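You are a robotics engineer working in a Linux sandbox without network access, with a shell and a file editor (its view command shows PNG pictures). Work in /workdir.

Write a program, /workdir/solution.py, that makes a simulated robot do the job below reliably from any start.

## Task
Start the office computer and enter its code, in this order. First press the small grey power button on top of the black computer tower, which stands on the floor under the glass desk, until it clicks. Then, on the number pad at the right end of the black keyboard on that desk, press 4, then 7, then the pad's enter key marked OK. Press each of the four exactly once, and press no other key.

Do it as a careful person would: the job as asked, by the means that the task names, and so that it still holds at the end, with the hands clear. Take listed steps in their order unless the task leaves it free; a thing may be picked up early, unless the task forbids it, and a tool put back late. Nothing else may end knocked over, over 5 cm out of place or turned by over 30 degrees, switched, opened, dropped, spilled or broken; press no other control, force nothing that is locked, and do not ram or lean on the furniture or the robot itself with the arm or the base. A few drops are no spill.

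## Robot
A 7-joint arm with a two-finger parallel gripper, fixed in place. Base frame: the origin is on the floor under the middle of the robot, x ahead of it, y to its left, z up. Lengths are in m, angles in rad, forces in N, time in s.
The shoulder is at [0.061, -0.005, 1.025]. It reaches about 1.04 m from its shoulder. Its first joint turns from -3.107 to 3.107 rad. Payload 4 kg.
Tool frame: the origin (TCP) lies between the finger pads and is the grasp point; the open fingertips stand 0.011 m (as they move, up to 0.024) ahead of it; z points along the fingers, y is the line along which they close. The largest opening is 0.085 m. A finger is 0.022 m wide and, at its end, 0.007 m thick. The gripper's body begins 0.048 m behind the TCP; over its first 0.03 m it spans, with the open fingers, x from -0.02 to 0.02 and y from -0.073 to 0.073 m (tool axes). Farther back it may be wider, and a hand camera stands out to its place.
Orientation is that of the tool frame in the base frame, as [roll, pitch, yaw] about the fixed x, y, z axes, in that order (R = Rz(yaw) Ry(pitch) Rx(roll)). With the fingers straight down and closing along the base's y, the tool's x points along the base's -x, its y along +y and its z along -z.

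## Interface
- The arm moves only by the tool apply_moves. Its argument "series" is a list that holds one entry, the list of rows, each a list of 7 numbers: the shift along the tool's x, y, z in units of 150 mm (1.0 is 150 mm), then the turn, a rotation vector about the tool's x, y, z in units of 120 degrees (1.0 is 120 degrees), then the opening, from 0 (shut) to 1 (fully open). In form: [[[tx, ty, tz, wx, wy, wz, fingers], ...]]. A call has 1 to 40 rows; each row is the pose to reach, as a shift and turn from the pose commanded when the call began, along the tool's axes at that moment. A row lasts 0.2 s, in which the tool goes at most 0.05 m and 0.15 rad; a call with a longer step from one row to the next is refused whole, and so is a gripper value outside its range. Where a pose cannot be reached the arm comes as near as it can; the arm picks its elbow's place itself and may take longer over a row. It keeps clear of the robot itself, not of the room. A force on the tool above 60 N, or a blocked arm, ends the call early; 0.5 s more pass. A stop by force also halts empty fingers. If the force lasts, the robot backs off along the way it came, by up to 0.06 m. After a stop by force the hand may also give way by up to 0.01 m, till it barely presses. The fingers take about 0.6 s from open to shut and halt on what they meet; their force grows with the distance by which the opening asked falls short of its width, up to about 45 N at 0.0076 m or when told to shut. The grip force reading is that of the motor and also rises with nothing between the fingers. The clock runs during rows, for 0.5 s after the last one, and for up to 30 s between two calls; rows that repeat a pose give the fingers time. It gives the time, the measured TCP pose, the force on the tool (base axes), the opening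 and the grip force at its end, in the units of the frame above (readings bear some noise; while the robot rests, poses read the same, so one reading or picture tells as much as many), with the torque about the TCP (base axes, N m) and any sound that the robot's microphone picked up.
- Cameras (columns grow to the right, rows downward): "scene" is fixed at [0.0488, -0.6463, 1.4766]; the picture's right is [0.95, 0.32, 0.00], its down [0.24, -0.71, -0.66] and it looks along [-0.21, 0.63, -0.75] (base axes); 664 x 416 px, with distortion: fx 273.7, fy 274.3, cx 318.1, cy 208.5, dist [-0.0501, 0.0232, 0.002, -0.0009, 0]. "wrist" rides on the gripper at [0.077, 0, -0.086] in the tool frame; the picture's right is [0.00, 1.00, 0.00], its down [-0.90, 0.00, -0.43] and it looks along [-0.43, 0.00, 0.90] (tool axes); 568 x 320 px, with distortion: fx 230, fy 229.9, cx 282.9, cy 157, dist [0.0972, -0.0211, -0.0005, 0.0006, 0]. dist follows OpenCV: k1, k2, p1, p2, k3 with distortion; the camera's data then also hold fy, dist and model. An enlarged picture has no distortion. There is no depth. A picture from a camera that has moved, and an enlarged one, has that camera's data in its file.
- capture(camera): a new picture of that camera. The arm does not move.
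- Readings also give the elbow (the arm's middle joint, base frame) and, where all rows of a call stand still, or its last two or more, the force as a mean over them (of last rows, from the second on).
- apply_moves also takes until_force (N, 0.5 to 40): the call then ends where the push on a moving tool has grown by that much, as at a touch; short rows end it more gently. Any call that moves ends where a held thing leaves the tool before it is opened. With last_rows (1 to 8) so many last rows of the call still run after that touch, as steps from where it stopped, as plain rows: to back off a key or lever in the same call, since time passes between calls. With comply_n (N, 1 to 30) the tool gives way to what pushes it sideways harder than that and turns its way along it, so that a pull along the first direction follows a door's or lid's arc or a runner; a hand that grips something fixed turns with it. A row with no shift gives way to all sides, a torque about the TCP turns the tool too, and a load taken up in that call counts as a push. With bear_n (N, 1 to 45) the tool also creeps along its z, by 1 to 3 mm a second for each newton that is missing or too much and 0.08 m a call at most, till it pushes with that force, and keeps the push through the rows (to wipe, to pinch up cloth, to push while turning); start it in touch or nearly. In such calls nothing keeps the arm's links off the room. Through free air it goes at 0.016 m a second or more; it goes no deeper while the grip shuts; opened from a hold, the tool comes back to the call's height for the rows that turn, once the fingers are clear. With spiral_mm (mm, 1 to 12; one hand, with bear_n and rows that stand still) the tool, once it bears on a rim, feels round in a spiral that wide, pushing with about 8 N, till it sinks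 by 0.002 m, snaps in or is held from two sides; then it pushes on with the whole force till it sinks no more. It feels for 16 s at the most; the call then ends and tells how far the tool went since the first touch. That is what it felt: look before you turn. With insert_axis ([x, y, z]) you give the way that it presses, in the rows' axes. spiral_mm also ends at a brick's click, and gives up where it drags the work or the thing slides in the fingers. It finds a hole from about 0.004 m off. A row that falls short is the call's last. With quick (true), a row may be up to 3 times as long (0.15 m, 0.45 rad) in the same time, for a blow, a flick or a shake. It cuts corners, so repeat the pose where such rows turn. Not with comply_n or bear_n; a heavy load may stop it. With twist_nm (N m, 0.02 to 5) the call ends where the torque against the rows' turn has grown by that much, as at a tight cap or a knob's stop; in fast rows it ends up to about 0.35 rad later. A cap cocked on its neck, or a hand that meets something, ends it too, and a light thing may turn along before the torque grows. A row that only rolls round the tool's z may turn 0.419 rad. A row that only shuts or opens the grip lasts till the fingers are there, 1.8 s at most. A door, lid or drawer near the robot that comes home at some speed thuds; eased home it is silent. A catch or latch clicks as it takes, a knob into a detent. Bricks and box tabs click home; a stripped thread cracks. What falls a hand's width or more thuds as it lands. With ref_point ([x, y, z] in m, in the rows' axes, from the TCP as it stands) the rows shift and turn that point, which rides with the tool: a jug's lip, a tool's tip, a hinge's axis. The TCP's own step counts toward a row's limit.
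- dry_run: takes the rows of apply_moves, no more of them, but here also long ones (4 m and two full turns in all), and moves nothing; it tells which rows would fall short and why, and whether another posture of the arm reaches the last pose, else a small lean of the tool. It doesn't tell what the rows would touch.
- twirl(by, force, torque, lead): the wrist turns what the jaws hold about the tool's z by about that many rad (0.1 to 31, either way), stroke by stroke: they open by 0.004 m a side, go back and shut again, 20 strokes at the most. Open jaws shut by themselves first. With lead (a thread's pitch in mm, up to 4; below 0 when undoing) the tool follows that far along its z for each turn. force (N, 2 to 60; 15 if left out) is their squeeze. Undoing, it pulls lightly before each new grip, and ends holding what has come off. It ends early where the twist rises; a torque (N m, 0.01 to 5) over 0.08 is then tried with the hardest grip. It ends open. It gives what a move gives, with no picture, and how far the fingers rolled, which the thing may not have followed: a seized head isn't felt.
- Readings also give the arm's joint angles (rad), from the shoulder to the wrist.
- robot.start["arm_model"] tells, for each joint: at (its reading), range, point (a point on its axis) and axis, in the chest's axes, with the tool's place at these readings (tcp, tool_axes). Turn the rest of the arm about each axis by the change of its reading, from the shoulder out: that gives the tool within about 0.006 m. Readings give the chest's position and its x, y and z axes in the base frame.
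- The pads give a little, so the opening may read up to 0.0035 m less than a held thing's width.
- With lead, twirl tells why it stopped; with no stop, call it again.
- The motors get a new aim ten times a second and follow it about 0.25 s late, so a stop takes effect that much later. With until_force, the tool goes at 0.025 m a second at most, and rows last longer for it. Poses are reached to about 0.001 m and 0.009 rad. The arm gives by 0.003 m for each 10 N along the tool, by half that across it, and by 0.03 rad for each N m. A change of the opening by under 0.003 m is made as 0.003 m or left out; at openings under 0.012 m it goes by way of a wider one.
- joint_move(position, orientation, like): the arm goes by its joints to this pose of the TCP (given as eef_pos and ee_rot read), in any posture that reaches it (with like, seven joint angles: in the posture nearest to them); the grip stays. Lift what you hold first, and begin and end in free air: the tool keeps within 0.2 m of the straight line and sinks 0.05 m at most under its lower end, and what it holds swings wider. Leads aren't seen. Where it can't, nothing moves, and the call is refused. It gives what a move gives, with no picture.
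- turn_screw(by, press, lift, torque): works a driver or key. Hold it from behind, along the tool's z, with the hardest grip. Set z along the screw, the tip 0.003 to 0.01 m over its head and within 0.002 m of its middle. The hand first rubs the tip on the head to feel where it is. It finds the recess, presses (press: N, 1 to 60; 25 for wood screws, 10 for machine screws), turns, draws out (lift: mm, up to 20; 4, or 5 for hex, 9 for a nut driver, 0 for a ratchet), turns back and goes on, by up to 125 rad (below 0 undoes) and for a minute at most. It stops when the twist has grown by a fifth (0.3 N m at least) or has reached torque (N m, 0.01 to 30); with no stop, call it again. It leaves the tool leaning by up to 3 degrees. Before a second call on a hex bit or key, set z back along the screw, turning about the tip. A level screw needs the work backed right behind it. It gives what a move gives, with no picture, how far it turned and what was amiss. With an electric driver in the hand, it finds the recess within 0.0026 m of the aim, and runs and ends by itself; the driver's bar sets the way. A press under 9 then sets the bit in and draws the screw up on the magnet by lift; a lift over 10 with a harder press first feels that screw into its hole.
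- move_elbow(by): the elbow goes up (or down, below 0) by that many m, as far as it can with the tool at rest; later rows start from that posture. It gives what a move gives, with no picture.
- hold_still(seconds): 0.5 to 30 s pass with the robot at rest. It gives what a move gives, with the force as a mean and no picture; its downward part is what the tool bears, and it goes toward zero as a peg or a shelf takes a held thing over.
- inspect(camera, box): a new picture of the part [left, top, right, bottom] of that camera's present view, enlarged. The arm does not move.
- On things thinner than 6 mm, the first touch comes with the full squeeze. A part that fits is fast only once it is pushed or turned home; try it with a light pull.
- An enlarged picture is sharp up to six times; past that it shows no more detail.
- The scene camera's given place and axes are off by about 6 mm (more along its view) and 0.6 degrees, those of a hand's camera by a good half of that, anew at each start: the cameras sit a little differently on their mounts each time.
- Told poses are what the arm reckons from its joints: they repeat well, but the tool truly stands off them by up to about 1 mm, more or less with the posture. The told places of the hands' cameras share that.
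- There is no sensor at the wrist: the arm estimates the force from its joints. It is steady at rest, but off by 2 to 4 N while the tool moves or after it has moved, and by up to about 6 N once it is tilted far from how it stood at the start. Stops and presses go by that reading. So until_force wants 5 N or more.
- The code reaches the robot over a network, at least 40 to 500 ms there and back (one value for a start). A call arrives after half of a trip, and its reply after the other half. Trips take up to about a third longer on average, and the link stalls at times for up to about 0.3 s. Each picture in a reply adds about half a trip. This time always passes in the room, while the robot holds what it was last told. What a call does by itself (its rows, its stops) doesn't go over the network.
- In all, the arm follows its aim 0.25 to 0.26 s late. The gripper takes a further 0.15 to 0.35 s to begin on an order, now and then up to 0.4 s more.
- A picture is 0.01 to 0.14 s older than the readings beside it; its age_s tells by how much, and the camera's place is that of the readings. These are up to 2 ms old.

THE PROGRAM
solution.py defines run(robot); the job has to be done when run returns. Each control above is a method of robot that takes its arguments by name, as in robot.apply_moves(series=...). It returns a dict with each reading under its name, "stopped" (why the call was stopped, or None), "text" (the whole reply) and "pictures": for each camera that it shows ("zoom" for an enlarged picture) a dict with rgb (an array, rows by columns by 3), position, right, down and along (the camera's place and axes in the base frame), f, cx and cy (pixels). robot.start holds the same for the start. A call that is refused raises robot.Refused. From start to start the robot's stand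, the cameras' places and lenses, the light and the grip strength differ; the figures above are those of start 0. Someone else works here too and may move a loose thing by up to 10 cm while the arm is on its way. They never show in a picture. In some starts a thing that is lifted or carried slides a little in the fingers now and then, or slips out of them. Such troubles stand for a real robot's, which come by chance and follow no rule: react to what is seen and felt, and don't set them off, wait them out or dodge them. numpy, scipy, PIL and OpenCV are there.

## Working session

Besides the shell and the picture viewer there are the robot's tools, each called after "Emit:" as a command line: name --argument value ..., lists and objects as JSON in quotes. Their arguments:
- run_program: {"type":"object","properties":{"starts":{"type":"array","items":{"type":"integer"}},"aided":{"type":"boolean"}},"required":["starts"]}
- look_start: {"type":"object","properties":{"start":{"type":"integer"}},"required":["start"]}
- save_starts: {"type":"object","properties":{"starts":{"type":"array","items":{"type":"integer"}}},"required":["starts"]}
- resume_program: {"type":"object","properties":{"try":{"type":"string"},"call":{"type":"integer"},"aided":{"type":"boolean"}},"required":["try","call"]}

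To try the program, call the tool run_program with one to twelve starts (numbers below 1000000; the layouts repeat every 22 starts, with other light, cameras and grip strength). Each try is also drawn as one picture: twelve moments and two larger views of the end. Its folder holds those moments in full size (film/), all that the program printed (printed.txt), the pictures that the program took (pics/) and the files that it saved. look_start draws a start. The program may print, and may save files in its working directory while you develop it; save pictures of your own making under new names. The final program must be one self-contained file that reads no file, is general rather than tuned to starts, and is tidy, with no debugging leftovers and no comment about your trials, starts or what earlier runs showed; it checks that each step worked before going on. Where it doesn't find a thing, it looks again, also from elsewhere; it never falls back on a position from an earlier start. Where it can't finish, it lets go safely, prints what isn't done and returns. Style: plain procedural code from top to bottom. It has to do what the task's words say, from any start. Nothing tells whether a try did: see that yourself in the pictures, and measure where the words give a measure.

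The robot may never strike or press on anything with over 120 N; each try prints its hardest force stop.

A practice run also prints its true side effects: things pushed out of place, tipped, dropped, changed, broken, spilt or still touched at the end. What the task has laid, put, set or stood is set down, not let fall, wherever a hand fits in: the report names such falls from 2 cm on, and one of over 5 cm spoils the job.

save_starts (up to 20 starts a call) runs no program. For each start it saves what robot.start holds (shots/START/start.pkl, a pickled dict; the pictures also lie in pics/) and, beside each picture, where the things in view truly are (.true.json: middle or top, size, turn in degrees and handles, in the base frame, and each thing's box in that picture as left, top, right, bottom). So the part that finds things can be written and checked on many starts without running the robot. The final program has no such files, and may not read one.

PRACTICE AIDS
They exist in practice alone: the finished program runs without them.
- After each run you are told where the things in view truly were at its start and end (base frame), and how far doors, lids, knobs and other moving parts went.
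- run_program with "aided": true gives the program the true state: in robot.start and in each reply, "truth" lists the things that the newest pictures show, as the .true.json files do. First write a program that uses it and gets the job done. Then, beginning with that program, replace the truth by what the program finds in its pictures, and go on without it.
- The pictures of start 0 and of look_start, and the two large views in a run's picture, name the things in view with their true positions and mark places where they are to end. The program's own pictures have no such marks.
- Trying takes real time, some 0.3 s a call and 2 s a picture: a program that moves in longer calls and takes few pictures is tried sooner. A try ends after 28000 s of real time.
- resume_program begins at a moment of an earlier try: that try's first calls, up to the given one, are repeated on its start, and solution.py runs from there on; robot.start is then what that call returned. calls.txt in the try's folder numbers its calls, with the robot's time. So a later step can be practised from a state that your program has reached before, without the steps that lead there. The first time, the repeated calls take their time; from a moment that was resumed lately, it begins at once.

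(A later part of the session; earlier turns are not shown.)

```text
truly, at the end (base frame, m): computer power key middle [0.59, 0.29, 0.373], slid to -0.0 (shut 0.0, open 0.002); keypad four key middle [0.679, -0.318, 0.768], slid to -0.0 (shut 0.0, open 0.002); keypad seven key middle [0.699, -0.318, 0.768], slid to -0.0 (shut 0.0, open 0.002); keypad enter key middle [0.657, -0.374, 0.768], slid to -0.0 (shut 0.0, open 0.002); keypad clear key middle [0.637, -0.373, 0.768], slid to -0.0 (shut 0.0, open 0.002); keypad zero key middle [0.638, -0.317, 0.768], slid to -0.0 (shut 0.0, open 0.002); keypad three key middle [0.658, -0.355, 0.768], slid to -0.0 (shut 0.0, open 0.002); keypad two key middle [0.658, -0.336, 0.768], slid to -0.0 (shut 0.0, open 0.002); keypad one key middle [0.658, -0.318, 0.768], slid to -0.0 (shut 0.0, open 0.002); keypad six key middle [0.678, -0.355, 0.768], slid to -0.0 (shut 0.0, open 0.002); keypad five key middle [0.678, -0.337, 0.768], slid to -0.0 (shut 0.0, open 0.002); keypad nine key middle [0.699, -0.356, 0.768], slid to -0.0 (shut 0.0, open 0.002); keypad eight key middle [0.699, -0.337, 0.768], slid to -0.0 (shut 0.0, open 0.002); wide return key middle [0.681, -0.215, 0.768], slid to -0.0 (shut 0.0, open 0.002); payment slip middle [0.593, -0.498, 0.75], its own corners [[0.504, -0.402, 0.75], [0.504, -0.594, 0.751], [0.682, -0.594, 0.75], [0.682, -0.402, 0.75]], 100% lying open; keyboard middle [0.691, -0.168, 0.76], turned -91.0 degrees
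truly, parts that move: computer power key slides from 0 (shut) to 2 (open) mm: -0 at the start, -0 to -0 on the way, -0 at the end; keypad four key slides from 0 (shut) to 2 (open) mm: -0 at the start, -0 to -0 on the way, -0 at the end; keypad seven key slides from 0 (shut) to 2 (open) mm: -0 at the start, -0 to -0 on the way, -0 at the end; keypad enter key slides from 0 (shut) to 2 (open) mm: -0 at the start, -0 to -0 on the way, -0 at the end; number row seven key slides from 0 (shut) to 2 (open) mm: -0 at the start, -0 to -0 on the way, -0 at the end; number row six key slides from 0 (shut) to 2 (open) mm: -0 at the start, -0 to -0 on the way, -0 at the end; number row eight key slides from 0 (shut) to 2 (open) mm: -0 at the start, -0 to -0 on the way, -0 at the end; wide return key slides from 0 (shut) to 2 (open) mm: -0 at the start, -0 to -0 on the way, -0 at the end
go [0.436 0.25  1.09 ] [ 0.5   0.53 -0.    1.29 -0.    1.33  2.64] 0.06 [0.4 0.  0.3] 18.1 None
go [0.296 0.25  1.09 ] [ 0.67  0.26 -0.    1.7  -0.    1.18  2.47] 0.05 [-0.7  0.   0. ] 20.0 None
go [0.296 0.41  1.09 ] [ 0.92  0.52 -0.    1.3  -0.    1.32  2.23] 0.06 [-0.2  0.2 -0.5] 22.2 None
go [0.396 0.39  1.09 ] [ 0.75  0.65 -0.    1.06 -0.    1.42  2.39] 0.06 [0.5 0.  0.1] 23.8 None
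go [0.396 0.19  1.09 ] [ 0.43  0.38 -0.    1.52 -0.    1.24  2.71] 0.05 [ 0.7 -0.2  0.7] 25.8 None
go [0.346 0.29  1.   ] [ 0.88  0.19  0.    1.73  0.15  1.11 -0.94] 0.04 [ 0.3 -0.4  0.1] 37.2 None
go [0.336 0.29  0.76 ] [ 1.    0.59  0.    2.2   0.97  0.32 -1.93] 0.03 [-0.5  0.3 -0.2] 40.8 None
go [0.346 0.29  0.5  ] [ 1.06  1.32  0.1   2.01 -0.47 -0.39 -0.59] 0.02 [ 0.1  0.  -0.2] 45.7 None
go [0.446 0.29  0.43 ] [ 1.02  1.55  0.15  1.76 -0.61 -0.53 -0.46] 0.02 [ 0.6 -0.1  0. ] 47.3 None
go [0.496 0.29  0.42 ] [ 1.02  1.65  0.15  1.66 -0.75 -0.69 -0.35] 0.0 [ 0.2 -0.7  0. ] 48.8 None
go [0.541 0.29  0.41 ] [ 0.97  1.71  0.15  1.54 -0.8  -0.74 -0.26] 0.0 [ 0.1 -0.5 -0.2] 50.2 None
go [0.496 0.29  0.42 ] [ 1.02  1.65  0.15  1.66 -0.75 -0.69 -0.35] 0.0 [-0.6  0.2  0.4] 51.6 None
go [0.446 0.29  0.43 ] [ 1.02  1.55  0.15  1.76 -0.61 -0.53 -0.46] 0.01 [-0.2 -0.1 -0.3] 52.9 None
go [0.346 0.29  0.5  ] [ 1.06  1.32  0.1   2.01 -0.47 -0.39 -0.59] 0.01 [-0.6 -0.7  0.4] 54.4 None
go [0.336 0.29  0.76 ] [ 1.    0.59  0.    2.2   0.97  0.32 -1.93] 0.04 [-0.   0.1 -0.1] 59.3 None
go [0.346 0.29  1.   ] [ 0.88  0.19  0.    1.73  0.15  1.11 -0.94] 0.02 [-0.6  0.5  0.6] 62.8 None
go [0.626 0.    1.15 ] [-0.    0.26 -0.    1.68 -0.    0.76  0.  ] 0.01 [-0.4 -0.1  0.1] 66.3 None
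go [ 0.624 -0.346  0.951] [-0.72  0.77 -0.    1.53 -0.55  0.57  1.14] 0.01 [-0.8 -0.1 -0.3] 70.8 None
go [ 0.699 -0.318  0.779] [-0.56  0.95 -0.    1.25 -0.42  0.6   0.87] 0.02 [0.2 0.1 0. ] 72.7 None
go [ 0.624 -0.346  1.021] [-0.72  0.67 -0.    1.46 -0.44  0.72  1.01] 0.02 [ 0.3 -0.1  0.3] 74.5 None

start 19: the program ran to its end; ended at 76 s after 50 calls; force stops 0; side effects: none; picture: runs/006_start19/film.png
truly, at the start (base frame, m): computer power key middle [0.59, 0.29, 0.373], slid to -0.0 (shut 0.0, open 0.002); keypad four key middle [0.679, -0.318, 0.768], slid to -0.0 (shut 0.0, open 0.002); keypad seven key middle [0.699, -0.318, 0.768], slid to -0.0 (shut 0.0, open 0.002); keypad enter key middle [0.657, -0.374, 0.768], slid to -0.0 (shut 0.0, open 0.002); keypad zero key middle [0.638, -0.317, 0.768], slid to -0.0 (shut 0.0, open 0.002); keypad one key middle [0.658, -0.318, 0.768], slid to -0.0 (shut 0.0, open 0.002); keypad two key middle [0.658, -0.336, 0.768], slid to -0.0 (shut 0.0, open 0.002); keypad clear key middle [0.637, -0.373, 0.768], slid to -0.0 (shut 0.0, open 0.002); keypad three key middle [0.658, -0.355, 0.768], slid to -0.0 (shut 0.0, open 0.002); wide return key middle [0.681, -0.215, 0.768], slid to -0.0 (shut 0.0, open 0.002); keypad five key middle [0.678, -0.337, 0.768], slid to -0.0 (shut 0.0, open 0.002); keypad six key middle [0.678, -0.355, 0.768], slid to -0.0 (shut 0.0, open 0.002); keypad eight key middle [0.699, -0.337, 0.768], slid to -0.0 (shut 0.0, open 0.002); keypad nine key middle [0.699, -0.356, 0.768], slid to -0.0 (shut 0.0, open 0.002); keyboard middle [0.691, -0.168, 0.76], turned -91.0 degrees; number row zero key middle [0.723, -0.152, 0.768], slid to -0.0 (shut 0.0, open 0.002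)
truly, at the end (base frame, m): computer power key middle [0.59, 0.29, 0.373], slid to -0.0 (shut 0.0, open 0.002); keypad four key middle [0.679, -0.318, 0.768], slid to -0.0 (shut 0.0, open 0.002); keypad seven key middle [0.699, -0.318, 0.768], slid to -0.0 (shut 0.0, open 0.002); keypad enter key middle [0.657, -0.374, 0.768], slid to -0.0 (shut 0.0, open 0.002); keypad clear key middle [0.637, -0.373, 0.768], slid to -0.0 (shut 0.0, open 0.002); keypad zero key middle [0.638, -0.317, 0.768], slid to -0.0 (shut 0.0, open 0.002); keypad three key middle [0.658, -0.355, 0.768], slid to -0.0 (shut 0.0, open 0.002); keypad two key middle [0.658, -0.336, 0.768], slid to -0.0 (shut 0.0, open 0.002); keypad one key middle [0.658, -0.318, 0.768], slid to -0.0 (shut 0.0, open 0.002); keypad six key middle [0.678, -0.355, 0.768], slid to -0.0 (shut 0.0, open 0.002); keypad five key middle [0.678, -0.337, 0.768], slid to -0.0 (shut 0.0, open 0.002); keypad nine key middle [0.699, -0.356, 0.768], slid to -0.0 (shut 0.0, open 0.002); keypad eight key middle [0.699, -0.337, 0.768], slid to -0.0 (shut 0.0, open 0.002); wide return key middle [0.681, -0.215, 0.768], slid to -0.0 (shut 0.0, open 0.002); payment slip middle [0.593, -0.498, 0.75], its own corners [[0.504, -0.402, 0.75], [0.504, -0.594, 0.751], [0.682, -0.594, 0.75], [0.682, -0.402, 0.75]], 100% lying open; keyboard middle [0.691, -0.168, 0.76], turned -91.0 degrees
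truly, parts that move: computer power key slides from 0 (shut) to 2 (open) mm: -0 at the start, -0 to -0 on the way, -0 at the end; keypad four key slides from 0 (shut) to 2 (open) mm: -0 at the start, -0 to -0 on the way, -0 at the end; keypad seven key slides from 0 (shut) to 2 (open) mm: -0 at the start, -0 to -0 on the way, -0 at the end; keypad enter key slides from 0 (shut) to 2 (open) mm: -0 at the start, -0 to -0 on the way, -0 at the end; keypad zero key slides from 0 (shut) to 2 (open) mm: -0 at the start, -0 to -0 on the way, -0 at the end; keypad one key slides from 0 (shut) to 2 (open) mm: -0 at the start, -0 to -0 on the way, -0 at the end; keypad two key slides from 0 (shut) to 2 (open) mm: -0 at the start, -0 to -0 on the way, -0 at the end; keypad clear key slides from 0 (shut) to 2 (open) mm: -0 at the start, -0 to -0 on the way, -0 at the end
go [0.436 0.25  1.09 ] [ 0.5   0.53 -0.    1.29 -0.    1.33  2.64] 0.05 [ 0.2 -0.2  0. ] 17.4 None
go [0.296 0.25  1.09 ] [ 0.67  0.26 -0.    1.7  -0.    1.18  2.47] 0.07 [-0.1  0.3  0.2] 19.4 None
go [0.296 0.41  1.09 ] [ 0.92  0.52 -0.    1.3  -0.    1.32  2.23] 0.07 [-0.3  0.5 -0.3] 21.8 None
go [0.396 0.39  1.09 ] [ 0.75  0.65 -0.    1.06 -0.    1.42  2.39] 0.07 [ 0.6 -0.3 -0.3] 23.5 None
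go [0.396 0.19  1.09 ] [ 0.43  0.38 -0.    1.52 -0.    1.24  2.71] 0.06 [ 0.1 -0.3  0.4] 25.6 None
go [0.346 0.29  1.   ] [ 0.88  0.19  0.    1.73  0.15  1.11 -0.94] 0.02 [0.1 0.  0.1] 37.0 None
go [0.336 0.29  0.76 ] [ 1.    0.59  0.    2.2   0.97  0.32 -1.93] 0.03 [-0.7 -0.2 -0.3] 40.6 None
go [0.346 0.29  0.5  ] [ 1.06  1.32  0.1   2.01 -0.47 -0.39 -0.59] 0.0 [ 0.9 -0.4 -0.1] 45.5 None
go [0.446 0.29  0.43 ] [ 1.03  1.55  0.15  1.76 -0.61 -0.53 -0.46] 0.01 [ 0.3 -0.3 -0.3] 47.3 None
go [0.496 0.29  0.42 ] [ 1.02  1.65  0.15  1.66 -0.75 -0.69 -0.35] 0.0 [-0.2 -0.2  0. ] 49.3 None
go [0.541 0.29  0.41 ] [ 0.97  1.71  0.15  1.54 -0.8  -0.74 -0.26] 0.0 [-0.2  0.1 -0. ] 50.9 None
go [0.496 0.29  0.42 ] [ 1.02  1.65  0.15  1.66 -0.75 -0.69 -0.35] 0.02 [ 0.2 -0.2  0.3] 52.4 None
go [0.446 0.29  0.43 ] [ 1.03  1.55  0.15  1.76 -0.61 -0.53 -0.46] 0.02 [-0.1 -0.3 -0.3] 53.7 None
go [0.346 0.29  0.5  ] [ 1.06  1.32  0.1   2.01 -0.47 -0.39 -0.59] 0.01 [-0.4 -0.4  0.5] 55.2 None
go [0.336 0.29  0.76 ] [ 1.    0.59  0.    2.2   0.97  0.32 -1.93] 0.03 [0.2 0.4 0.7] 60.1 None
go [0.346 0.29  1.   ] [ 0.88  0.19  0.    1.73  0.15  1.11 -0.94] 0.02 [-0.2 -0.1  0.4] 63.7 None
go [0.626 0.    1.15 ] [-0.    0.26 -0.    1.68 -0.    0.76  0.  ] 0.02 [-0.3 -0.2  0.2] 67.2 None
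go [ 0.624 -0.346  0.951] [-0.72  0.77 -0.    1.53 -0.55  0.57  1.14] 0.01 [-0.7 -0.1 -0. ] 71.9 None
go [ 0.699 -0.318  0.779] [-0.56  0.95 -0.    1.25 -0.42  0.6   0.87] 0.01 [ 0.4  0.8 -0.3] 73.9 None
go [ 0.624 -0.346  1.021] [-0.72  0.67 -0.    1.46 -0.44  0.72  1.01] 0.02 [-0.3 -0.3 -0.3] 75.9 None

start 22: the program ran to its end; ended at 68 s after 52 calls; force stops 0; side effects: none; picture: runs/006_start22/film.png
truly, at the start (base frame, m): computer power key middle [0.248, 0.587, 0.373], slid to -0.0 (shut 0.0, open 0.002); number row one key middle [0.537, 0.489, 0.768], slid to -0.0 (shut 0.0, open 0.002); number row two key middle [0.55, 0.476, 0.768], slid to -0.0 (shut 0.0, open 0.002); number row three key middle [0.563, 0.462, 0.768], slid to -0.0 (shut 0.0, open 0.002); number row four key middle [0.576, 0.449, 0.768], slid to -0.0 (shut 0.0, open 0.002)
truly, at the end (base frame, m): computer power key middle [0.248, 0.587, 0.373], slid to -0.0 (shut 0.0, open 0.002); keypad four key middle [0.74, 0.22, 0.768], slid to -0.0 (shut 0.0, open 0.002); keypad seven key middle [0.755, 0.234, 0.768], slid to -0.0 (shut 0.0, open 0.002); keypad enter key middle [0.764, 0.166, 0.768], slid to -0.0 (shut 0.0, open 0.002); keypad clear key middle [0.749, 0.151, 0.768], slid to -0.0 (shut 0.0, open 0.002); keypad zero key middle [0.71, 0.192, 0.768], slid to -0.0 (shut 0.0, open 0.002); keypad three key middle [0.751, 0.179, 0.768], slid to -0.0 (shut 0.0, open 0.002); keypad two key middle [0.738, 0.192, 0.768], slid to -0.0 (shut 0.0, open 0.002); keypad one key middle [0.725, 0.206, 0.768], slid to -0.0 (shut 0.0, open 0.002); keypad six key middle [0.766, 0.193, 0.768], slid to -0.0 (shut 0.0, open 0.002); keypad five key middle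 [0.753, 0.207, 0.768], slid to -0.0 (shut 0.0, open 0.002); keypad nine key middle [0.781, 0.207, 0.768], slid to -0.0 (shut 0.0, open 0.002); keypad eight key middle [0.768, 0.221, 0.768], slid to -0.0 (shut 0.0, open 0.002); wide return key middle [0.668, 0.294, 0.768], slid to -0.0 (shut 0.0, open 0.002); payment slip middle [0.807, 0.032, 0.75], its own corners [[0.676, 0.037, 0.75], [0.812, -0.099, 0.751], [0.938, 0.027, 0.75], [0.802, 0.163, 0.75]], 100% lying open; keyboard middle [0.643, 0.334, 0.76], turned -46.0 degrees
truly, parts that move: computer power key slides from 0 (shut) to 2 (open) mm: -0 at the start, -0 to -0 on the way, -0 at the end; number row one key slides from 0 (shut) to 2 (open) mm: -0 at the start, -0 to -0 on the way, -0 at the end; number row two key slides from 0 (shut) to 2 (open) mm: -0 at the start, -0 to -0 on the way, -0 at the end; number row three key slides from 0 (shut) to 2 (open) mm: -0 at the start, -0 to -0 on the way, -0 at the end; number row four key slides from 0 (shut) to 2 (open) mm: -0 at the start, -0 to -0 on the way, -0 at the end; number row five key slides from 0 (shut) to 2 (open) mm: -0 at the start, -0 to -0 on the way, -0 at the end; keypad seven key slides from 0 (shut) to 2 (open) mm: -0 at the start, -0 to -0 on the way, -0 at the end; number row six key slides from 0 (shut) to 2 (open) mm: -0 at the start, -0 to -0 on the way, -0 at the end
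go [0.162 0.455 1.09 ] [ 1.27  0.57 -0.    1.22  0.    1.35  2.66] 0.07 [ 0.2 -0.2 -0.4] 5.2 None
go [0.063 0.356 1.09 ] [ 1.43  0.29 -0.    1.65  0.    1.2   2.5 ] 0.02 [-0.2  0.  -0.3] 7.4 None
go [-0.045  0.464  1.09 ] [1.66 0.53 0.   1.27 0.   1.33 2.26] 0.08 [-0.2  0.3 -0.5] 10.2 None
go [0.04  0.521 1.09 ] [1.51 0.68 0.   1.02 0.   1.44 2.42] 0.06 [ 0.9  0.1 -0.2] 12.2 None
go [0.182 0.379 1.09 ] [ 1.18  0.41 -0.    1.48  0.    1.25  2.75] 0.09 [ 0.7 -0.4  0.2] 14.5 None
refused it found no way there; nothing moved
go [0.075 0.414 1.   ] [ 1.45  0.21 -0.2   1.7   0.19  1.12 -0.93] 0.01 [-0.4 -0.1 -0.1] 26.3 None
go [0.068 0.407 0.76 ] [ 1.73  0.59  0.    2.18  0.97  0.31 -1.87] 0.04 [ 0.1 -0.6 -0.2] 29.9 None
go [0.075 0.414 0.5  ] [ 1.79  1.32  0.1   2.   -0.45 -0.39 -0.56] 0.01 [-0.3  0.1 -0.3] 34.9 None
go [0.146 0.485 0.43 ] [ 1.76  1.55  0.15  1.75 -0.58 -0.53 -0.43] 0.02 [0.1 0.7 0.1] 36.9 None
go [0.182 0.521 0.42 ] [ 1.76  1.65  0.15  1.64 -0.71 -0.69 -0.33] 0.01 [0.7 0.2 0. ] 39.0 None
go [0.213 0.552 0.41 ] [ 1.71  1.71  0.15  1.52 -0.76 -0.73 -0.24] 0.02 [0.2 1.  0.2] 41.0 None
go [0.182 0.521 0.42 ] [ 1.76  1.65  0.15  1.64 -0.71 -0.69 -0.33] 0.01 [-0.3 -0.4 -0.1] 42.9 None
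go [0.146 0.485 0.43 ] [ 1.76  1.55  0.15  1.75 -0.58 -0.53 -0.43] 0.01 [ 0.6 -0.6  0.4] 44.3 None
go [0.075 0.414 0.5  ] [ 1.79  1.32  0.1   2.   -0.45 -0.39 -0.56] 0.01 [-0.6 -0.7 -0.3] 45.9 None
go [0.068 0.407 0.76 ] [ 1.73  0.59  0.    2.18  0.97  0.31 -1.87] 0.03 [ 0.3 -0.1  0.3] 50.9 None
refused it found no way there; nothing moved
go [0.075 0.414 1.   ] [ 1.45  0.21 -0.2   1.7   0.19  1.12 -0.93] 0.03 [-0.1  0.2  0.3] 54.6 None
go [0.473 0.413 1.15 ] [ 0.78  0.3  -0.    1.62 -0.    0.77  0.  ] 0.05 [ 0.3 -0.2 -0.4] 58.2 None
go [0.722 0.161 0.951] [ 0.08  0.8  -0.    1.45 -0.51  0.6   1.09] 0.01 [ 0.2  0.4 -0. ] 63.2 None
go [0.755 0.234 0.779] [ 0.23  0.99 -0.    1.15 -0.39  0.65  0.83] 0.01 [-0.3  0.2  0. ] 65.5 None
go [0.722 0.161 1.021] [ 0.08  0.71 -0.    1.38 -0.42  0.75  0.97] 0.02 [ 0.5 -0.3  0.2] 68.0 None

start 23: the program ran to its end; ended at 81 s after 50 calls; force stops 0; side effects: none; picture: runs/006_start23/film.png
truly, at the start (base frame, m): computer power key middle [0.64, 0.29, 0.373], slid to -0.0 (shut 0.0, open 0.002); keypad four key middle [0.729, -0.318, 0.768], slid to -0.0 (shut 0.0, open 0.002); keypad seven key middle [0.749, -0.318, 0.768], slid to -0.0 (shut 0.0, open 0.002); keypad enter key middle [0.707, -0.374, 0.768], slid to -0.0 (shut 0.0, open 0.002)
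truly, at the end (base frame, m): computer power key middle [0.64, 0.29, 0.373], slid to -0.0 (shut 0.0, open 0.002); keypad four key middle [0.729, -0.318, 0.768], slid to -0.0 (shut 0.0, open 0.002); keypad seven key middle [0.749, -0.318, 0.768], slid to -0.0 (shut 0.0, open 0.002); keypad enter key middle [0.707, -0.374, 0.768], slid to -0.0 (shut 0.0, open 0.002); keypad clear key middle [0.687, -0.373, 0.768], slid to -0.0 (shut 0.0, open 0.002); keypad zero key middle [0.688, -0.317, 0.768], slid to -0.0 (shut 0.0, open 0.002); keypad three key middle [0.708, -0.355, 0.768], slid to -0.0 (shut 0.0, open 0.002); keypad two key middle [0.708, -0.336, 0.768], slid to -0.0 (shut 0.0, open 0.002); keypad one key middle [0.708, -0.318, 0.768], slid to -0.0 (shut 0.0, open 0.002); keypad six key middle [0.728, -0.355, 0.768], slid to -0.0 (shut 0.0, open 0.002); keypad five key middle [0.728, -0.337, 0.768], slid to -0.0 (shut 0.0, open 0.002); keypad nine key middle [0.749, -0.356, 0.768], slid to -0.0 (shut 0.0, open 0.002); keypad eight key middle [0.749, -0.337, 0.768], slid to -0.0 (shut 0.0, open 0.002); wide return key middle [0.731, -0.215, 0.768], slid to -0.0 (shut 0.0, open 0.002); payment slip middle [0.643, -0.498, 0.75], its own corners [[0.554, -0.402, 0.75], [0.554, -0.594, 0.751], [0.732, -0.594, 0.75], [0.732, -0.402, 0.75]], 100% lying open; keyboard middle [0.741, -0.168, 0.76], turned -91.0 degrees
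truly, parts that move: computer power key slides from 0 (shut) to 2 (open) mm: -0 at the start, -0 to -0 on the way, -0 at the end; keypad four key slides from 0 (shut) to 2 (open) mm: -0 at the start, -0 to -0 on the way, -0 at the end; keypad seven key slides from 0 (shut) to 2 (open) mm: -0 at the start, -0 to -0 on the way, -0 at the end; keypad enter key slides from 0 (shut) to 2 (open) mm: -0 at the start, -0 to -0 on the way, -0 at the end; number row one key slides from 0 (shut) to 2 (open) mm: -0 at the start, -0 to -0 on the way, -0 at the end; number row two key slides from 0 (shut) to 2 (open) mm: -0 at the start, -0 to -0 on the way, -0 at the end; number row three key slides from 0 (shut) to 2 (open) mm: -0 at the start, -0 to -0 on the way, -0 at the end; number row four key slides from 0 (shut) to 2 (open) mm: -0 at the start, -0 to -0 on the way, -0 at the end
go [0.486 0.25  1.09 ] [ 0.46  0.64 -0.    1.09  0.    1.41  2.68] 0.07 [-0.8  0.2  0.2] 17.5 None
go [0.346 0.25  1.09 ] [ 0.6   0.35 -0.    1.57 -0.    1.22  2.54] 0.0 [0.3 0.2 0.4] 19.9 None
go [0.346 0.41  1.09 ] [0.84 0.6  0.   1.16 0.   1.38 2.3 ] 0.06 [-0.5  0.3  0.3] 22.9 None
go [0.446 0.39  1.09 ] [0.7  0.76 0.   0.86 0.   1.52 2.44] 0.06 [ 0.2 -0.2  0.2] 25.3 None
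go [0.446 0.19  1.09 ] [ 0.39  0.49 -0.    1.35 -0.    1.3   2.76] 0.05 [-0.1 -0.6  0.5] 27.7 None
go [0.396 0.29  1.   ] [ 0.78  0.27  0.    1.63  0.14  1.13 -0.83] 0.02 [0.  0.3 0.4] 39.1 None
go [0.386 0.29  0.76 ] [ 0.89  0.62  0.    2.1   0.85  0.32 -1.69] 0.03 [-0.5  0.4  0.2] 42.5 None
go [0.396 0.29  0.5  ] [ 0.95  1.31  0.1   1.92 -0.51 -0.32 -0.43] 0.02 [-0.   0.1 -0.1] 47.2 None
go [0.496 0.29  0.43 ] [ 0.92  1.54  0.15  1.66 -0.62 -0.47 -0.33] 0.0 [-0.2 -0.5 -0.5] 49.5 None
go [0.546 0.29  0.42 ] [ 0.92  1.64  0.15  1.56 -0.73 -0.63 -0.24] 0.01 [0.3 0.  0.2] 51.6 None
go [0.591 0.29  0.41 ] [ 0.87  1.71  0.15  1.43 -0.78 -0.68 -0.15] 0.0 [ 0.7 -0.3  0.1] 53.7 None
go [0.546 0.29  0.42 ] [ 0.92  1.64  0.15  1.56 -0.73 -0.63 -0.24] 0.0 [-0.8  0.   0.2] 55.7 None
go [0.496 0.29  0.43 ] [ 0.92  1.54  0.15  1.66 -0.62 -0.47 -0.33] 0.01 [-0.4  0.7 -0.1] 57.1 None
go [0.396 0.29  0.5  ] [ 0.95  1.31  0.1   1.92 -0.51 -0.32 -0.43] 0.01 [ 0.4 -0.2  0.2] 58.8 None
go [0.386 0.29  0.76 ] [ 0.89  0.62  0.    2.1   0.85  0.32 -1.69] 0.04 [0.2 0.1 0.2] 63.6 None
go [0.396 0.29  1.   ] [ 0.78  0.27  0.    1.63  0.14  1.13 -0.83] 0.03 [ 0.  -0.1  0.4] 66.9 None
go [0.676 0.    1.15 ] [-0.    0.37 -0.    1.52 -0.    0.81  0.  ] 0.02 [ 0.6  0.  -0. ] 70.2 None
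go [ 0.674 -0.346  0.951] [-0.66  0.84 -0.    1.37 -0.47  0.63  0.99] 0.03 [0.4 0.2 0.3] 75.0 None
go [ 0.749 -0.318  0.779] [-0.52  1.05 -0.    1.02 -0.34  0.71  0.74] 0.01 [-0.2 -0.1  1. ] 78.2 None
go [ 0.674 -0.346  1.021] [-0.66  0.75 -0.    1.3  -0.39  0.77  0.89] 0.02 [ 0.1 -0.2 -0.3] 81.1 None

start 11: the program ran to its end; ended at 78 s after 50 calls; force stops 0; side effects: none; picture: runs/006_start11/film.png
truly, at the start (base frame, m): computer power key middle [0.54, 0.34, 0.373], slid to -0.0 (shut 0.0, open 0.002); keypad four key middle [0.629, -0.268, 0.768], slid to -0.0 (shut 0.0, open 0.002); keypad seven key middle [0.649, -0.268, 0.768], slid to -0.0 (shut 0.0, open 0.002); keypad enter key middle [0.607, -0.323, 0.768], slid to -0.0 (shut 0.0, open 0.002); keyboard middle [0.641, -0.118, 0.76], turned -91.0 degrees; wide return key middle [0.631, -0.164, 0.768], slid to -0.0 (shut 0.0, open 0.002); number row nine key middle [0.673, -0.083, 0.768], slid to -0.0 (shut 0.0, open 0.002); number row eight key middle [0.673, -0.065, 0.768], slid to -0.0 (shut 0.0, open 0.002); number row zero key middle [0.673, -0.102, 0.768], slid to -0.0 (shut 0.0, open 0.002); number row seven key middle [0.674, -0.046, 0.768], slid to -0.0 (shut 0.0, open 0.002); number row six key middle [0.674, -0.027, 0.768], slid to -0.0 (shut 0.0, open 0.002); number row five key middle [0.674, -0.008, 0.768], slid to -0.0 (shut 0.0, open 0.002); number row four key middle [0.675, 0.01, 0.768], slid to -0.0 (shut 0.0, open 0.002); number row three key middle [0.675, 0.029, 0.768], slid to -0.0 (shut 0.0, open 0.002); number row two key middle [0.675, 0.048, 0.768], slid to -0.0 (shut 0.0, open 0.002); keypad zero key middle [0.588, -0.267, 0.768], slid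 to -0.0 (shut 0.0, open 0.002)
truly, at the end (base frame, m): computer power key middle [0.54, 0.34, 0.373], slid to -0.0 (shut 0.0, open 0.002); keypad four key middle [0.629, -0.268, 0.768], slid to -0.0 (shut 0.0, open 0.002); keypad seven key middle [0.649, -0.268, 0.768], slid to -0.0 (shut 0.0, open 0.002); keypad enter key middle [0.607, -0.323, 0.768], slid to -0.0 (shut 0.0, open 0.002); keypad clear key middle [0.587, -0.323, 0.768], slid to -0.0 (shut 0.0, open 0.002); keypad zero key middle [0.588, -0.267, 0.768], slid to -0.0 (shut 0.0, open 0.002); keypad three key middle [0.608, -0.305, 0.768], slid to -0.0 (shut 0.0, open 0.002); keypad two key middle [0.608, -0.286, 0.768], slid to -0.0 (shut 0.0, open 0.002); keypad one key middle [0.608, -0.267, 0.768], slid to -0.0 (shut 0.0, open 0.002); keypad six key middle [0.628, -0.305, 0.768], slid to -0.0 (shut 0.0, open 0.002); keypad five key middle [0.629, -0.286, 0.768], slid to -0.0 (shut 0.0, open 0.002); keypad nine key middle [0.649, -0.305, 0.768], slid to -0.0 (shut 0.0, open 0.002); keypad eight key middle [0.649, -0.287, 0.768], slid to -0.0 (shut 0.0, open 0.002); wide return key middle [0.631, -0.164, 0.768], slid to -0.0 (shut 0.0, open 0.002); payment slip middle [0.543, -0.448, 0.75], its own corners [[0.454, -0.352, 0.75], [0.454, -0.544, 0.751], [0.632, -0.544, 0.75], [0.632, -0.352, 0.75]], 100% lying open; keyboard middle [0.641, -0.118, 0.76], turned -91.0 degrees
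truly, parts that move: computer power key slides from 0 (shut) to 2 (open) mm: -0 at the start, -0 to -0 on the way, -0 at the end; keypad four key slides from 0 (shut) to 2 (open) mm: -0 at the start, -0 to -0 on the way, -0 at the end; keypad seven key slides from 0 (shut) to 2 (open) mm: -0 at the start, -0 to -0 on the way, -0 at the end; keypad enter key slides from 0 (shut) to 2 (open) mm: -0 at the start, -0 to -0 on the way, -0 at the end; wide return key slides from 0 (shut) to 2 (open) mm: -0 at the start, -0 to -0 on the way, -0 at the end; number row nine key slides from 0 (shut) to 2 (open) mm: -0 at the start, -0 to -0 on the way, -0 at the end; number row eight key slides from 0 (shut) to 2 (open) mm: -0 at the start, -0 to -0 on the way, -0 at the end; number row zero key slides from 0 (shut) to 2 (open) mm: -0 at the start, -0 to -0 on the way, -0 at the end
go [0.386 0.25  1.09 ] [ 0.55  0.43 -0.    1.45 -0.    1.26  2.59] 0.06 [-0.2 -0.1  0.2] 18.2 None
go [0.246 0.25  1.09 ] [ 0.75  0.18 -0.    1.81 -0.    1.16  2.39] 0.07 [-0.2 -0.3 -0.2] 20.1 None
go [0.246 0.46  1.09 ] [ 1.05  0.56 -0.    1.24 -0.    1.35  2.09] 0.07 [ 0.4  0.6 -0.2] 22.9 None
go [0.346 0.44  1.09 ] [ 0.88  0.66  0.    1.05 -0.    1.43  2.26] 0.04 [ 0.6  0.3 -0.2] 24.6 None
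go [0.346 0.24  1.09 ] [ 0.58  0.34 -0.    1.59 -0.    1.22  2.56] 0.03 [ 0.1 -0.3  0.6] 26.9 None
go [0.296 0.34  1.   ] [ 1.06  0.22  0.    1.69  0.17  1.15 -1.12] 0.01 [ 0.1 -0.5  0.4] 38.5 None
go [0.286 0.34  0.76 ] [ 1.19  0.61  0.    2.13  0.82  0.41 -1.95] 0.04 [-0.9 -0.3 -0.2] 41.6 None
go [0.296 0.34  0.5  ] [ 1.25  1.31  0.1   1.95 -0.72 -0.3  -0.52] 0.01 [ 0.1 -0.1 -0.2] 46.8 None
go [0.396 0.34  0.43 ] [ 1.21  1.55  0.15  1.72 -0.84 -0.46 -0.39] 0.01 [-0.   0.2  0.1] 48.7 None
go [0.446 0.34  0.42 ] [ 1.2   1.65  0.15  1.62 -0.98 -0.62 -0.29] 0.0 [ 0.2 -0.4  0.2] 50.4 None
go [0.491 0.34  0.41 ] [ 1.15  1.71  0.15  1.51 -1.01 -0.69 -0.2 ] 0.01 [ 0.3 -0.6  0.2] 51.9 None
go [0.446 0.34  0.42 ] [ 1.2   1.65  0.15  1.62 -0.98 -0.62 -0.29] 0.0 [-0.3  0.2 -0.1] 53.5 None
go [0.396 0.34  0.43 ] [ 1.21  1.55  0.15  1.72 -0.84 -0.46 -0.39] 0.0 [-0.6 -0.3  0.2] 54.8 None
go [0.296 0.34  0.5  ] [ 1.25  1.31  0.1   1.95 -0.72 -0.3  -0.52] 0.02 [-0.3  0.1  0.7] 56.5 None
go [0.286 0.34  0.76 ] [ 1.19  0.61  0.    2.13  0.82  0.41 -1.95] 0.05 [0.3 0.5 0.5] 61.7 None
go [0.296 0.34  1.   ] [ 1.06  0.22  0.    1.69  0.17  1.15 -1.12] 0.04 [ 0.  -0.3  0.5] 64.8 None
go [0.576 0.    1.15 ] [-0.    0.15 -0.    1.83 -0.    0.72  0.  ] 0.01 [ 0.1 -0.3 -0. ] 69.0 None
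go [ 0.574 -0.296  0.951] [-0.7   0.65 -0.    1.79 -0.7   0.45  1.31] 0.03 [-0.4  0.1 -0.2] 74.2 None
go [ 0.649 -0.268  0.779] [-0.53  0.83 -0.    1.55 -0.54  0.44  0.99] 0.01 [0.7 0.1 0. ] 76.2 None
go [ 0.574 -0.296  1.021] [-0.7   0.53 -0.    1.72 -0.52  0.6   1.09] 0.01 [ 0.2 -0.2  0.6] 78.1 None

start 15: the program ran to its end; ended at 93 s after 50 calls; force stops 0; side effects: none; picture: runs/006_start15/film.png
truly, at the start (base frame, m): computer power key middle [0.59, 0.29, 0.373], slid to -0.0 (shut 0.0, open 0.002); keypad four key middle [0.679, -0.318, 0.768], slid to -0.0 (shut 0.0, open 0.002); keypad seven key middle [0.699, -0.318, 0.768], slid to -0.0 (shut 0.0, open 0.002); keypad enter key middle [0.657, -0.374, 0.768], slid to -0.0 (shut 0.0, open 0.002); keypad zero key middle [0.638, -0.317, 0.768], slid to -0.0 (shut 0.0, open 0.002); keypad clear key middle [0.637, -0.373, 0.768], slid to -0.0 (shut 0.0, open 0.002); keypad one key middle [0.658, -0.318, 0.768], slid to -0.0 (shut 0.0, open 0.002); keypad two key middle [0.658, -0.336, 0.768], slid to -0.0 (shut 0.0, open 0.002); keypad three key middle [0.658, -0.355, 0.768], slid to -0.0 (shut 0.0, open 0.002); payment slip middle [0.593, -0.498, 0.75], its own corners [[0.504, -0.402, 0.75], [0.504, -0.594, 0.751], [0.682, -0.594, 0.75], [0.682, -0.402, 0.75]], 100% lying open; keypad five key middle [0.678, -0.337, 0.768], slid to -0.0 (shut 0.0, open 0.002); keypad six key middle [0.678, -0.355, 0.768], slid to -0.0 (shut 0.0, open 0.002); wide return key middle [0.681, -0.215, 0.768], slid to -0.0 (shut 0.0, open 0.002); keypad eight key middle [0.699, -0.337, 0.768], slid to -0.0 (shut 0.0, open 0.002); keypad nine key middle [0.699, -0.356, 0.768], slid to -0.0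 (shut 0.0, open 0.002); keyboard middle [0.691, -0.168, 0.76], turned -91.0 degrees
truly, at the end (base frame, m): computer power key middle [0.59, 0.29, 0.373], slid to -0.0 (shut 0.0, open 0.002); keypad four key middle [0.679, -0.318, 0.768], slid to -0.0 (shut 0.0, open 0.002); keypad seven key middle [0.699, -0.318, 0.768], slid to -0.0 (shut 0.0, open 0.002); keypad enter key middle [0.657, -0.374, 0.768], slid to -0.0 (shut 0.0, open 0.002); keypad clear key middle [0.637, -0.373, 0.768], slid to -0.0 (shut 0.0, open 0.002); keypad zero key middle [0.638, -0.317, 0.768], slid to -0.0 (shut 0.0, open 0.002); keypad three key middle [0.658, -0.355, 0.768], slid to -0.0 (shut 0.0, open 0.002); keypad two key middle [0.658, -0.336, 0.768], slid to -0.0 (shut 0.0, open 0.002); keypad one key middle [0.658, -0.318, 0.768], slid to -0.0 (shut 0.0, open 0.002); keypad six key middle [0.678, -0.355, 0.768], slid to -0.0 (shut 0.0, open 0.002); keypad five key middle [0.678, -0.337, 0.768], slid to -0.0 (shut 0.0, open 0.002); keypad nine key middle [0.699, -0.356, 0.768], slid to -0.0 (shut 0.0, open 0.002); keypad eight key middle [0.699, -0.337, 0.768], slid to -0.0 (shut 0.0, open 0.002); wide return key middle [0.681, -0.215, 0.768], slid to -0.0 (shut 0.0, open 0.002); payment slip middle [0.593, -0.498, 0.75], its own corners [[0.504, -0.402, 0.75], [0.504, -0.594, 0.751], [0.682, -0.594, 0.75], [0.682, -0.402, 0.75]], 100% lying open; keyboard middle [0.691, -0.168, 0.76], turned -91.0 degrees
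truly, parts that move: computer power key slides from 0 (shut) to 2 (open) mm: -0 at the start, -0 to -0 on the way, -0 at the end; keypad four key slides from 0 (shut) to 2 (open) mm: -0 at the start, -0 to -0 on the way, -0 at the end; keypad seven key slides from 0 (shut) to 2 (open) mm: -0 at the start, -0 to -0 on the way, -0 at the end; keypad enter key slides from 0 (shut) to 2 (open) mm: -0 at the start, -0 to -0 on the way, -0 at the end; keypad zero key slides from 0 (shut) to 2 (open) mm: -0 at the start, -0 to -0 on the way, -0 at the end; keypad clear key slides from 0 (shut) to 2 (open) mm: -0 at the start, -0 to -0 on the way, -0 at the end; keypad one key slides from 0 (shut) to 2 (open) mm: -0 at the start, -0 to -0 on the way, -0 at the end; keypad two key slides from 0 (shut) to 2 (open) mm: -0 at the start, -0 to -0 on the way, -0 at the end
go [0.436 0.25  1.09 ] [ 0.5   0.53 -0.    1.29 -0.    1.33  2.64] 0.05 [-0.1  0.4  0. ] 17.8 None
go [0.296 0.25  1.09 ] [ 0.67  0.26 -0.    1.7  -0.    1.18  2.47] 0.06 [-0.8  0.1  0. ] 20.5 None
go [0.296 0.41  1.09 ] [ 0.92  0.52 -0.    1.3  -0.    1.32  2.23] 0.06 [ 0.3  0.2 -0.3] 24.9 None
go [0.396 0.39  1.09 ] [0.75 0.65 0.   1.06 0.   1.42 2.39] 0.07 [ 0.4 -0.3  0.1] 27.7 None
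go [0.396 0.19  1.09 ] [ 0.43  0.38 -0.    1.52 -0.    1.24  2.72] 0.05 [-0.  -0.2  1. ] 30.6 None
go [0.346 0.29  1.   ] [ 0.88  0.19  0.    1.73  0.15  1.11 -0.94] 0.04 [ 0.2 -0.4 -0. ] 42.8 None
go [0.336 0.29  0.76 ] [ 1.    0.59  0.    2.2   0.97  0.32 -1.93] 0.03 [-0.5 -0.2 -0.5] 46.7 None
go [0.346 0.29  0.5  ] [ 1.06  1.32  0.1   2.01 -0.47 -0.39 -0.59] 0.01 [-0.  -0.5  0.3] 51.9 None
go [0.446 0.29  0.43 ] [ 1.02  1.55  0.15  1.76 -0.61 -0.53 -0.46] 0.0 [ 0.5 -0.4  0.2] 54.6 None
go [0.496 0.29  0.42 ] [ 1.02  1.65  0.15  1.66 -0.75 -0.69 -0.35] 0.0 [0.2 0.2 0.3] 57.8 None
go [0.541 0.29  0.41 ] [ 0.97  1.71  0.15  1.54 -0.8  -0.74 -0.26] 0.0 [ 0.2  0.  -0.4] 60.9 None
go [0.496 0.29  0.42 ] [ 1.02  1.65  0.15  1.66 -0.75 -0.69 -0.35] 0.01 [ 0.3  0.  -0.2] 63.9 None
go [0.446 0.29  0.43 ] [ 1.02  1.55  0.15  1.76 -0.61 -0.53 -0.46] 0.0 [0.3 0.  0.4] 65.4 None
go [0.346 0.29  0.5  ] [ 1.06  1.32  0.1   2.01 -0.47 -0.39 -0.59] 0.01 [ 0.3  0.1 -0.1] 67.2 None
go [0.336 0.29  0.76 ] [ 1.    0.59  0.    2.2   0.97  0.32 -1.93] 0.05 [-0.  -0.2  0.3] 72.5 None
go [0.346 0.29  1.   ] [ 0.88  0.19  0.    1.73  0.15  1.11 -0.94] 0.05 [ 0.1  0.3 -0. ] 76.4 None
go [0.626 0.    1.15 ] [-0.    0.26 -0.    1.68 -0.    0.76  0.  ] 0.04 [ 0.3 -0.7 -0.4] 80.2 None
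go [ 0.624 -0.346  0.951] [-0.72  0.77 -0.    1.53 -0.55  0.57  1.14] 0.01 [-0.4 -0.1 -0.3] 86.7 None
go [ 0.699 -0.318  0.779] [-0.56  0.95 -0.    1.25 -0.42  0.6   0.87] 0.02 [ 0.2 -0.3 -0.2] 89.9 None
go [ 0.624 -0.346  1.021] [-0.72  0.67 -0.    1.46 -0.44  0.72  1.01] 0.02 [-0.2 -0.3  0.4] 92.7 None
```

```bash
cd /workdir; ls; cat part_head.py; cat part_motion.py; ls runs | tail -30
```

```text
lib2.py
lib_explore.py
mont.py
ov.py
part_head.py
part_motion.py
pics
plan_test.py
room.py
runs
shots
solution.py
start0
tab.py
v1.py
v2.py
"""Switch on the computer under the glass desk, then enter 4, 7, OK on the number pad."""
import cv2
import numpy as np
from scipy.optimize import least_squares
from scipy.spatial.transform import Rotation

UP = np.array([0.0, 0.0, 1.0])
TIP = np.array([-0.011, 0.0, 0.024])        # lower edge of the shut fingertips, tool frame
CAMERA = np.array([0.0765, 0.001, -0.0868])  # wrist camera, tool frame
CAMERA_TILT = 25.5                          # hand tilt at which that camera looks straight down


def turned(direction, degrees):
    return Rotation.from_euler("z", degrees, degrees=True).apply(direction)


def hand_axes(heading, tilt):
    """Tool axes with the fingers leaning toward heading and the camera on that side."""
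    sin, cos = np.sin(np.radians(tilt)), np.cos(np.radians(tilt))
    x, z = heading * cos + UP * sin, heading * sin - UP * cos
    return np.column_stack([x, np.cross(z, x), z])


def tool_pose(reading):
    return np.array(reading["eef_pos"]), Rotation.from_euler("xyz", reading["ee_rot"]).as_matrix()


def posture(robot, tcp, axes, swing):
    """Joint angles for a tool pose: elbow up, swung aside by swing, wrist least twisted."""
    model = robot.start["arm_model"]
    goal = tcp - robot.start["chest position"]
    low, high = np.array(model["range"]).T

    def misfit(angles):
        place, turn = np.array(model["tcp"]), np.array(model["tool_axes"]).T
        for joint in reversed(range(len(angles))):
            change = angles[joint] - model["at"][joint]
            step = Rotation.from_rotvec(np.array(model["axis"][joint]) * change).as_matrix()
            place = step @ (place - model["point"][joint]) + model["point"][joint]
            turn = step @ turn
        twist = Rotation.from_matrix(turn @ axes.T).as_rotvec()
        return np.r_[100 * (place - goal), 30 * twist, angles[2] - swing]

    bearing = np.arctan2(goal[1], goal[0])
    fits = [least_squares(misfit, [bearing, 0.8, swing, 1.6, 0.0, bend, roll],
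                          bounds=(low + 0.05, high - 0.05), max_nfev=60)
            for bend, roll in ((0.8, 0.0), (-0.8, 0.0), (0.8, 2.5), (0.8, -2.5))]
    return min(fits, key=lambda fit: 100 * fit.cost + abs(fit.x[4])).x


def go(robot, place, axes, point=TIP, swing=0.0):
    """Bring a point of the tool to place. Tells whether the arm had a way there."""
    tcp = place - axes @ point
    for extra in (0.0, -0.2, 0.2):
        angles = posture(robot, tcp, axes, swing + extra)
        try:
            reading = robot.joint_move(position=tcp.tolist(), like=angles.tolist(),
                                       orientation=Rotation.from_matrix(axes).as_euler("xyz").tolist())
        except robot.Refused as e:
            print('refused', e)
            continue
        print('go', np.round(place,3), np.round(angles,2), np.abs(angles-reading['joint angles']).max().round(2), np.round((tool_pose(reading)[0]-tcp)*1000,1), reading['clock'], reading['stopped'])
        if reading["stopped"]:
            raise RuntimeError("the arm was stopped: " + reading["stopped"])
        return True
    return False
003_start1
004_start4
005_start3
006_start0
006_start1
006_start10
006_start11
006_start13
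006_start15
006_start19
006_start2
006_start22
006_start23
006_start3
006_start8
```

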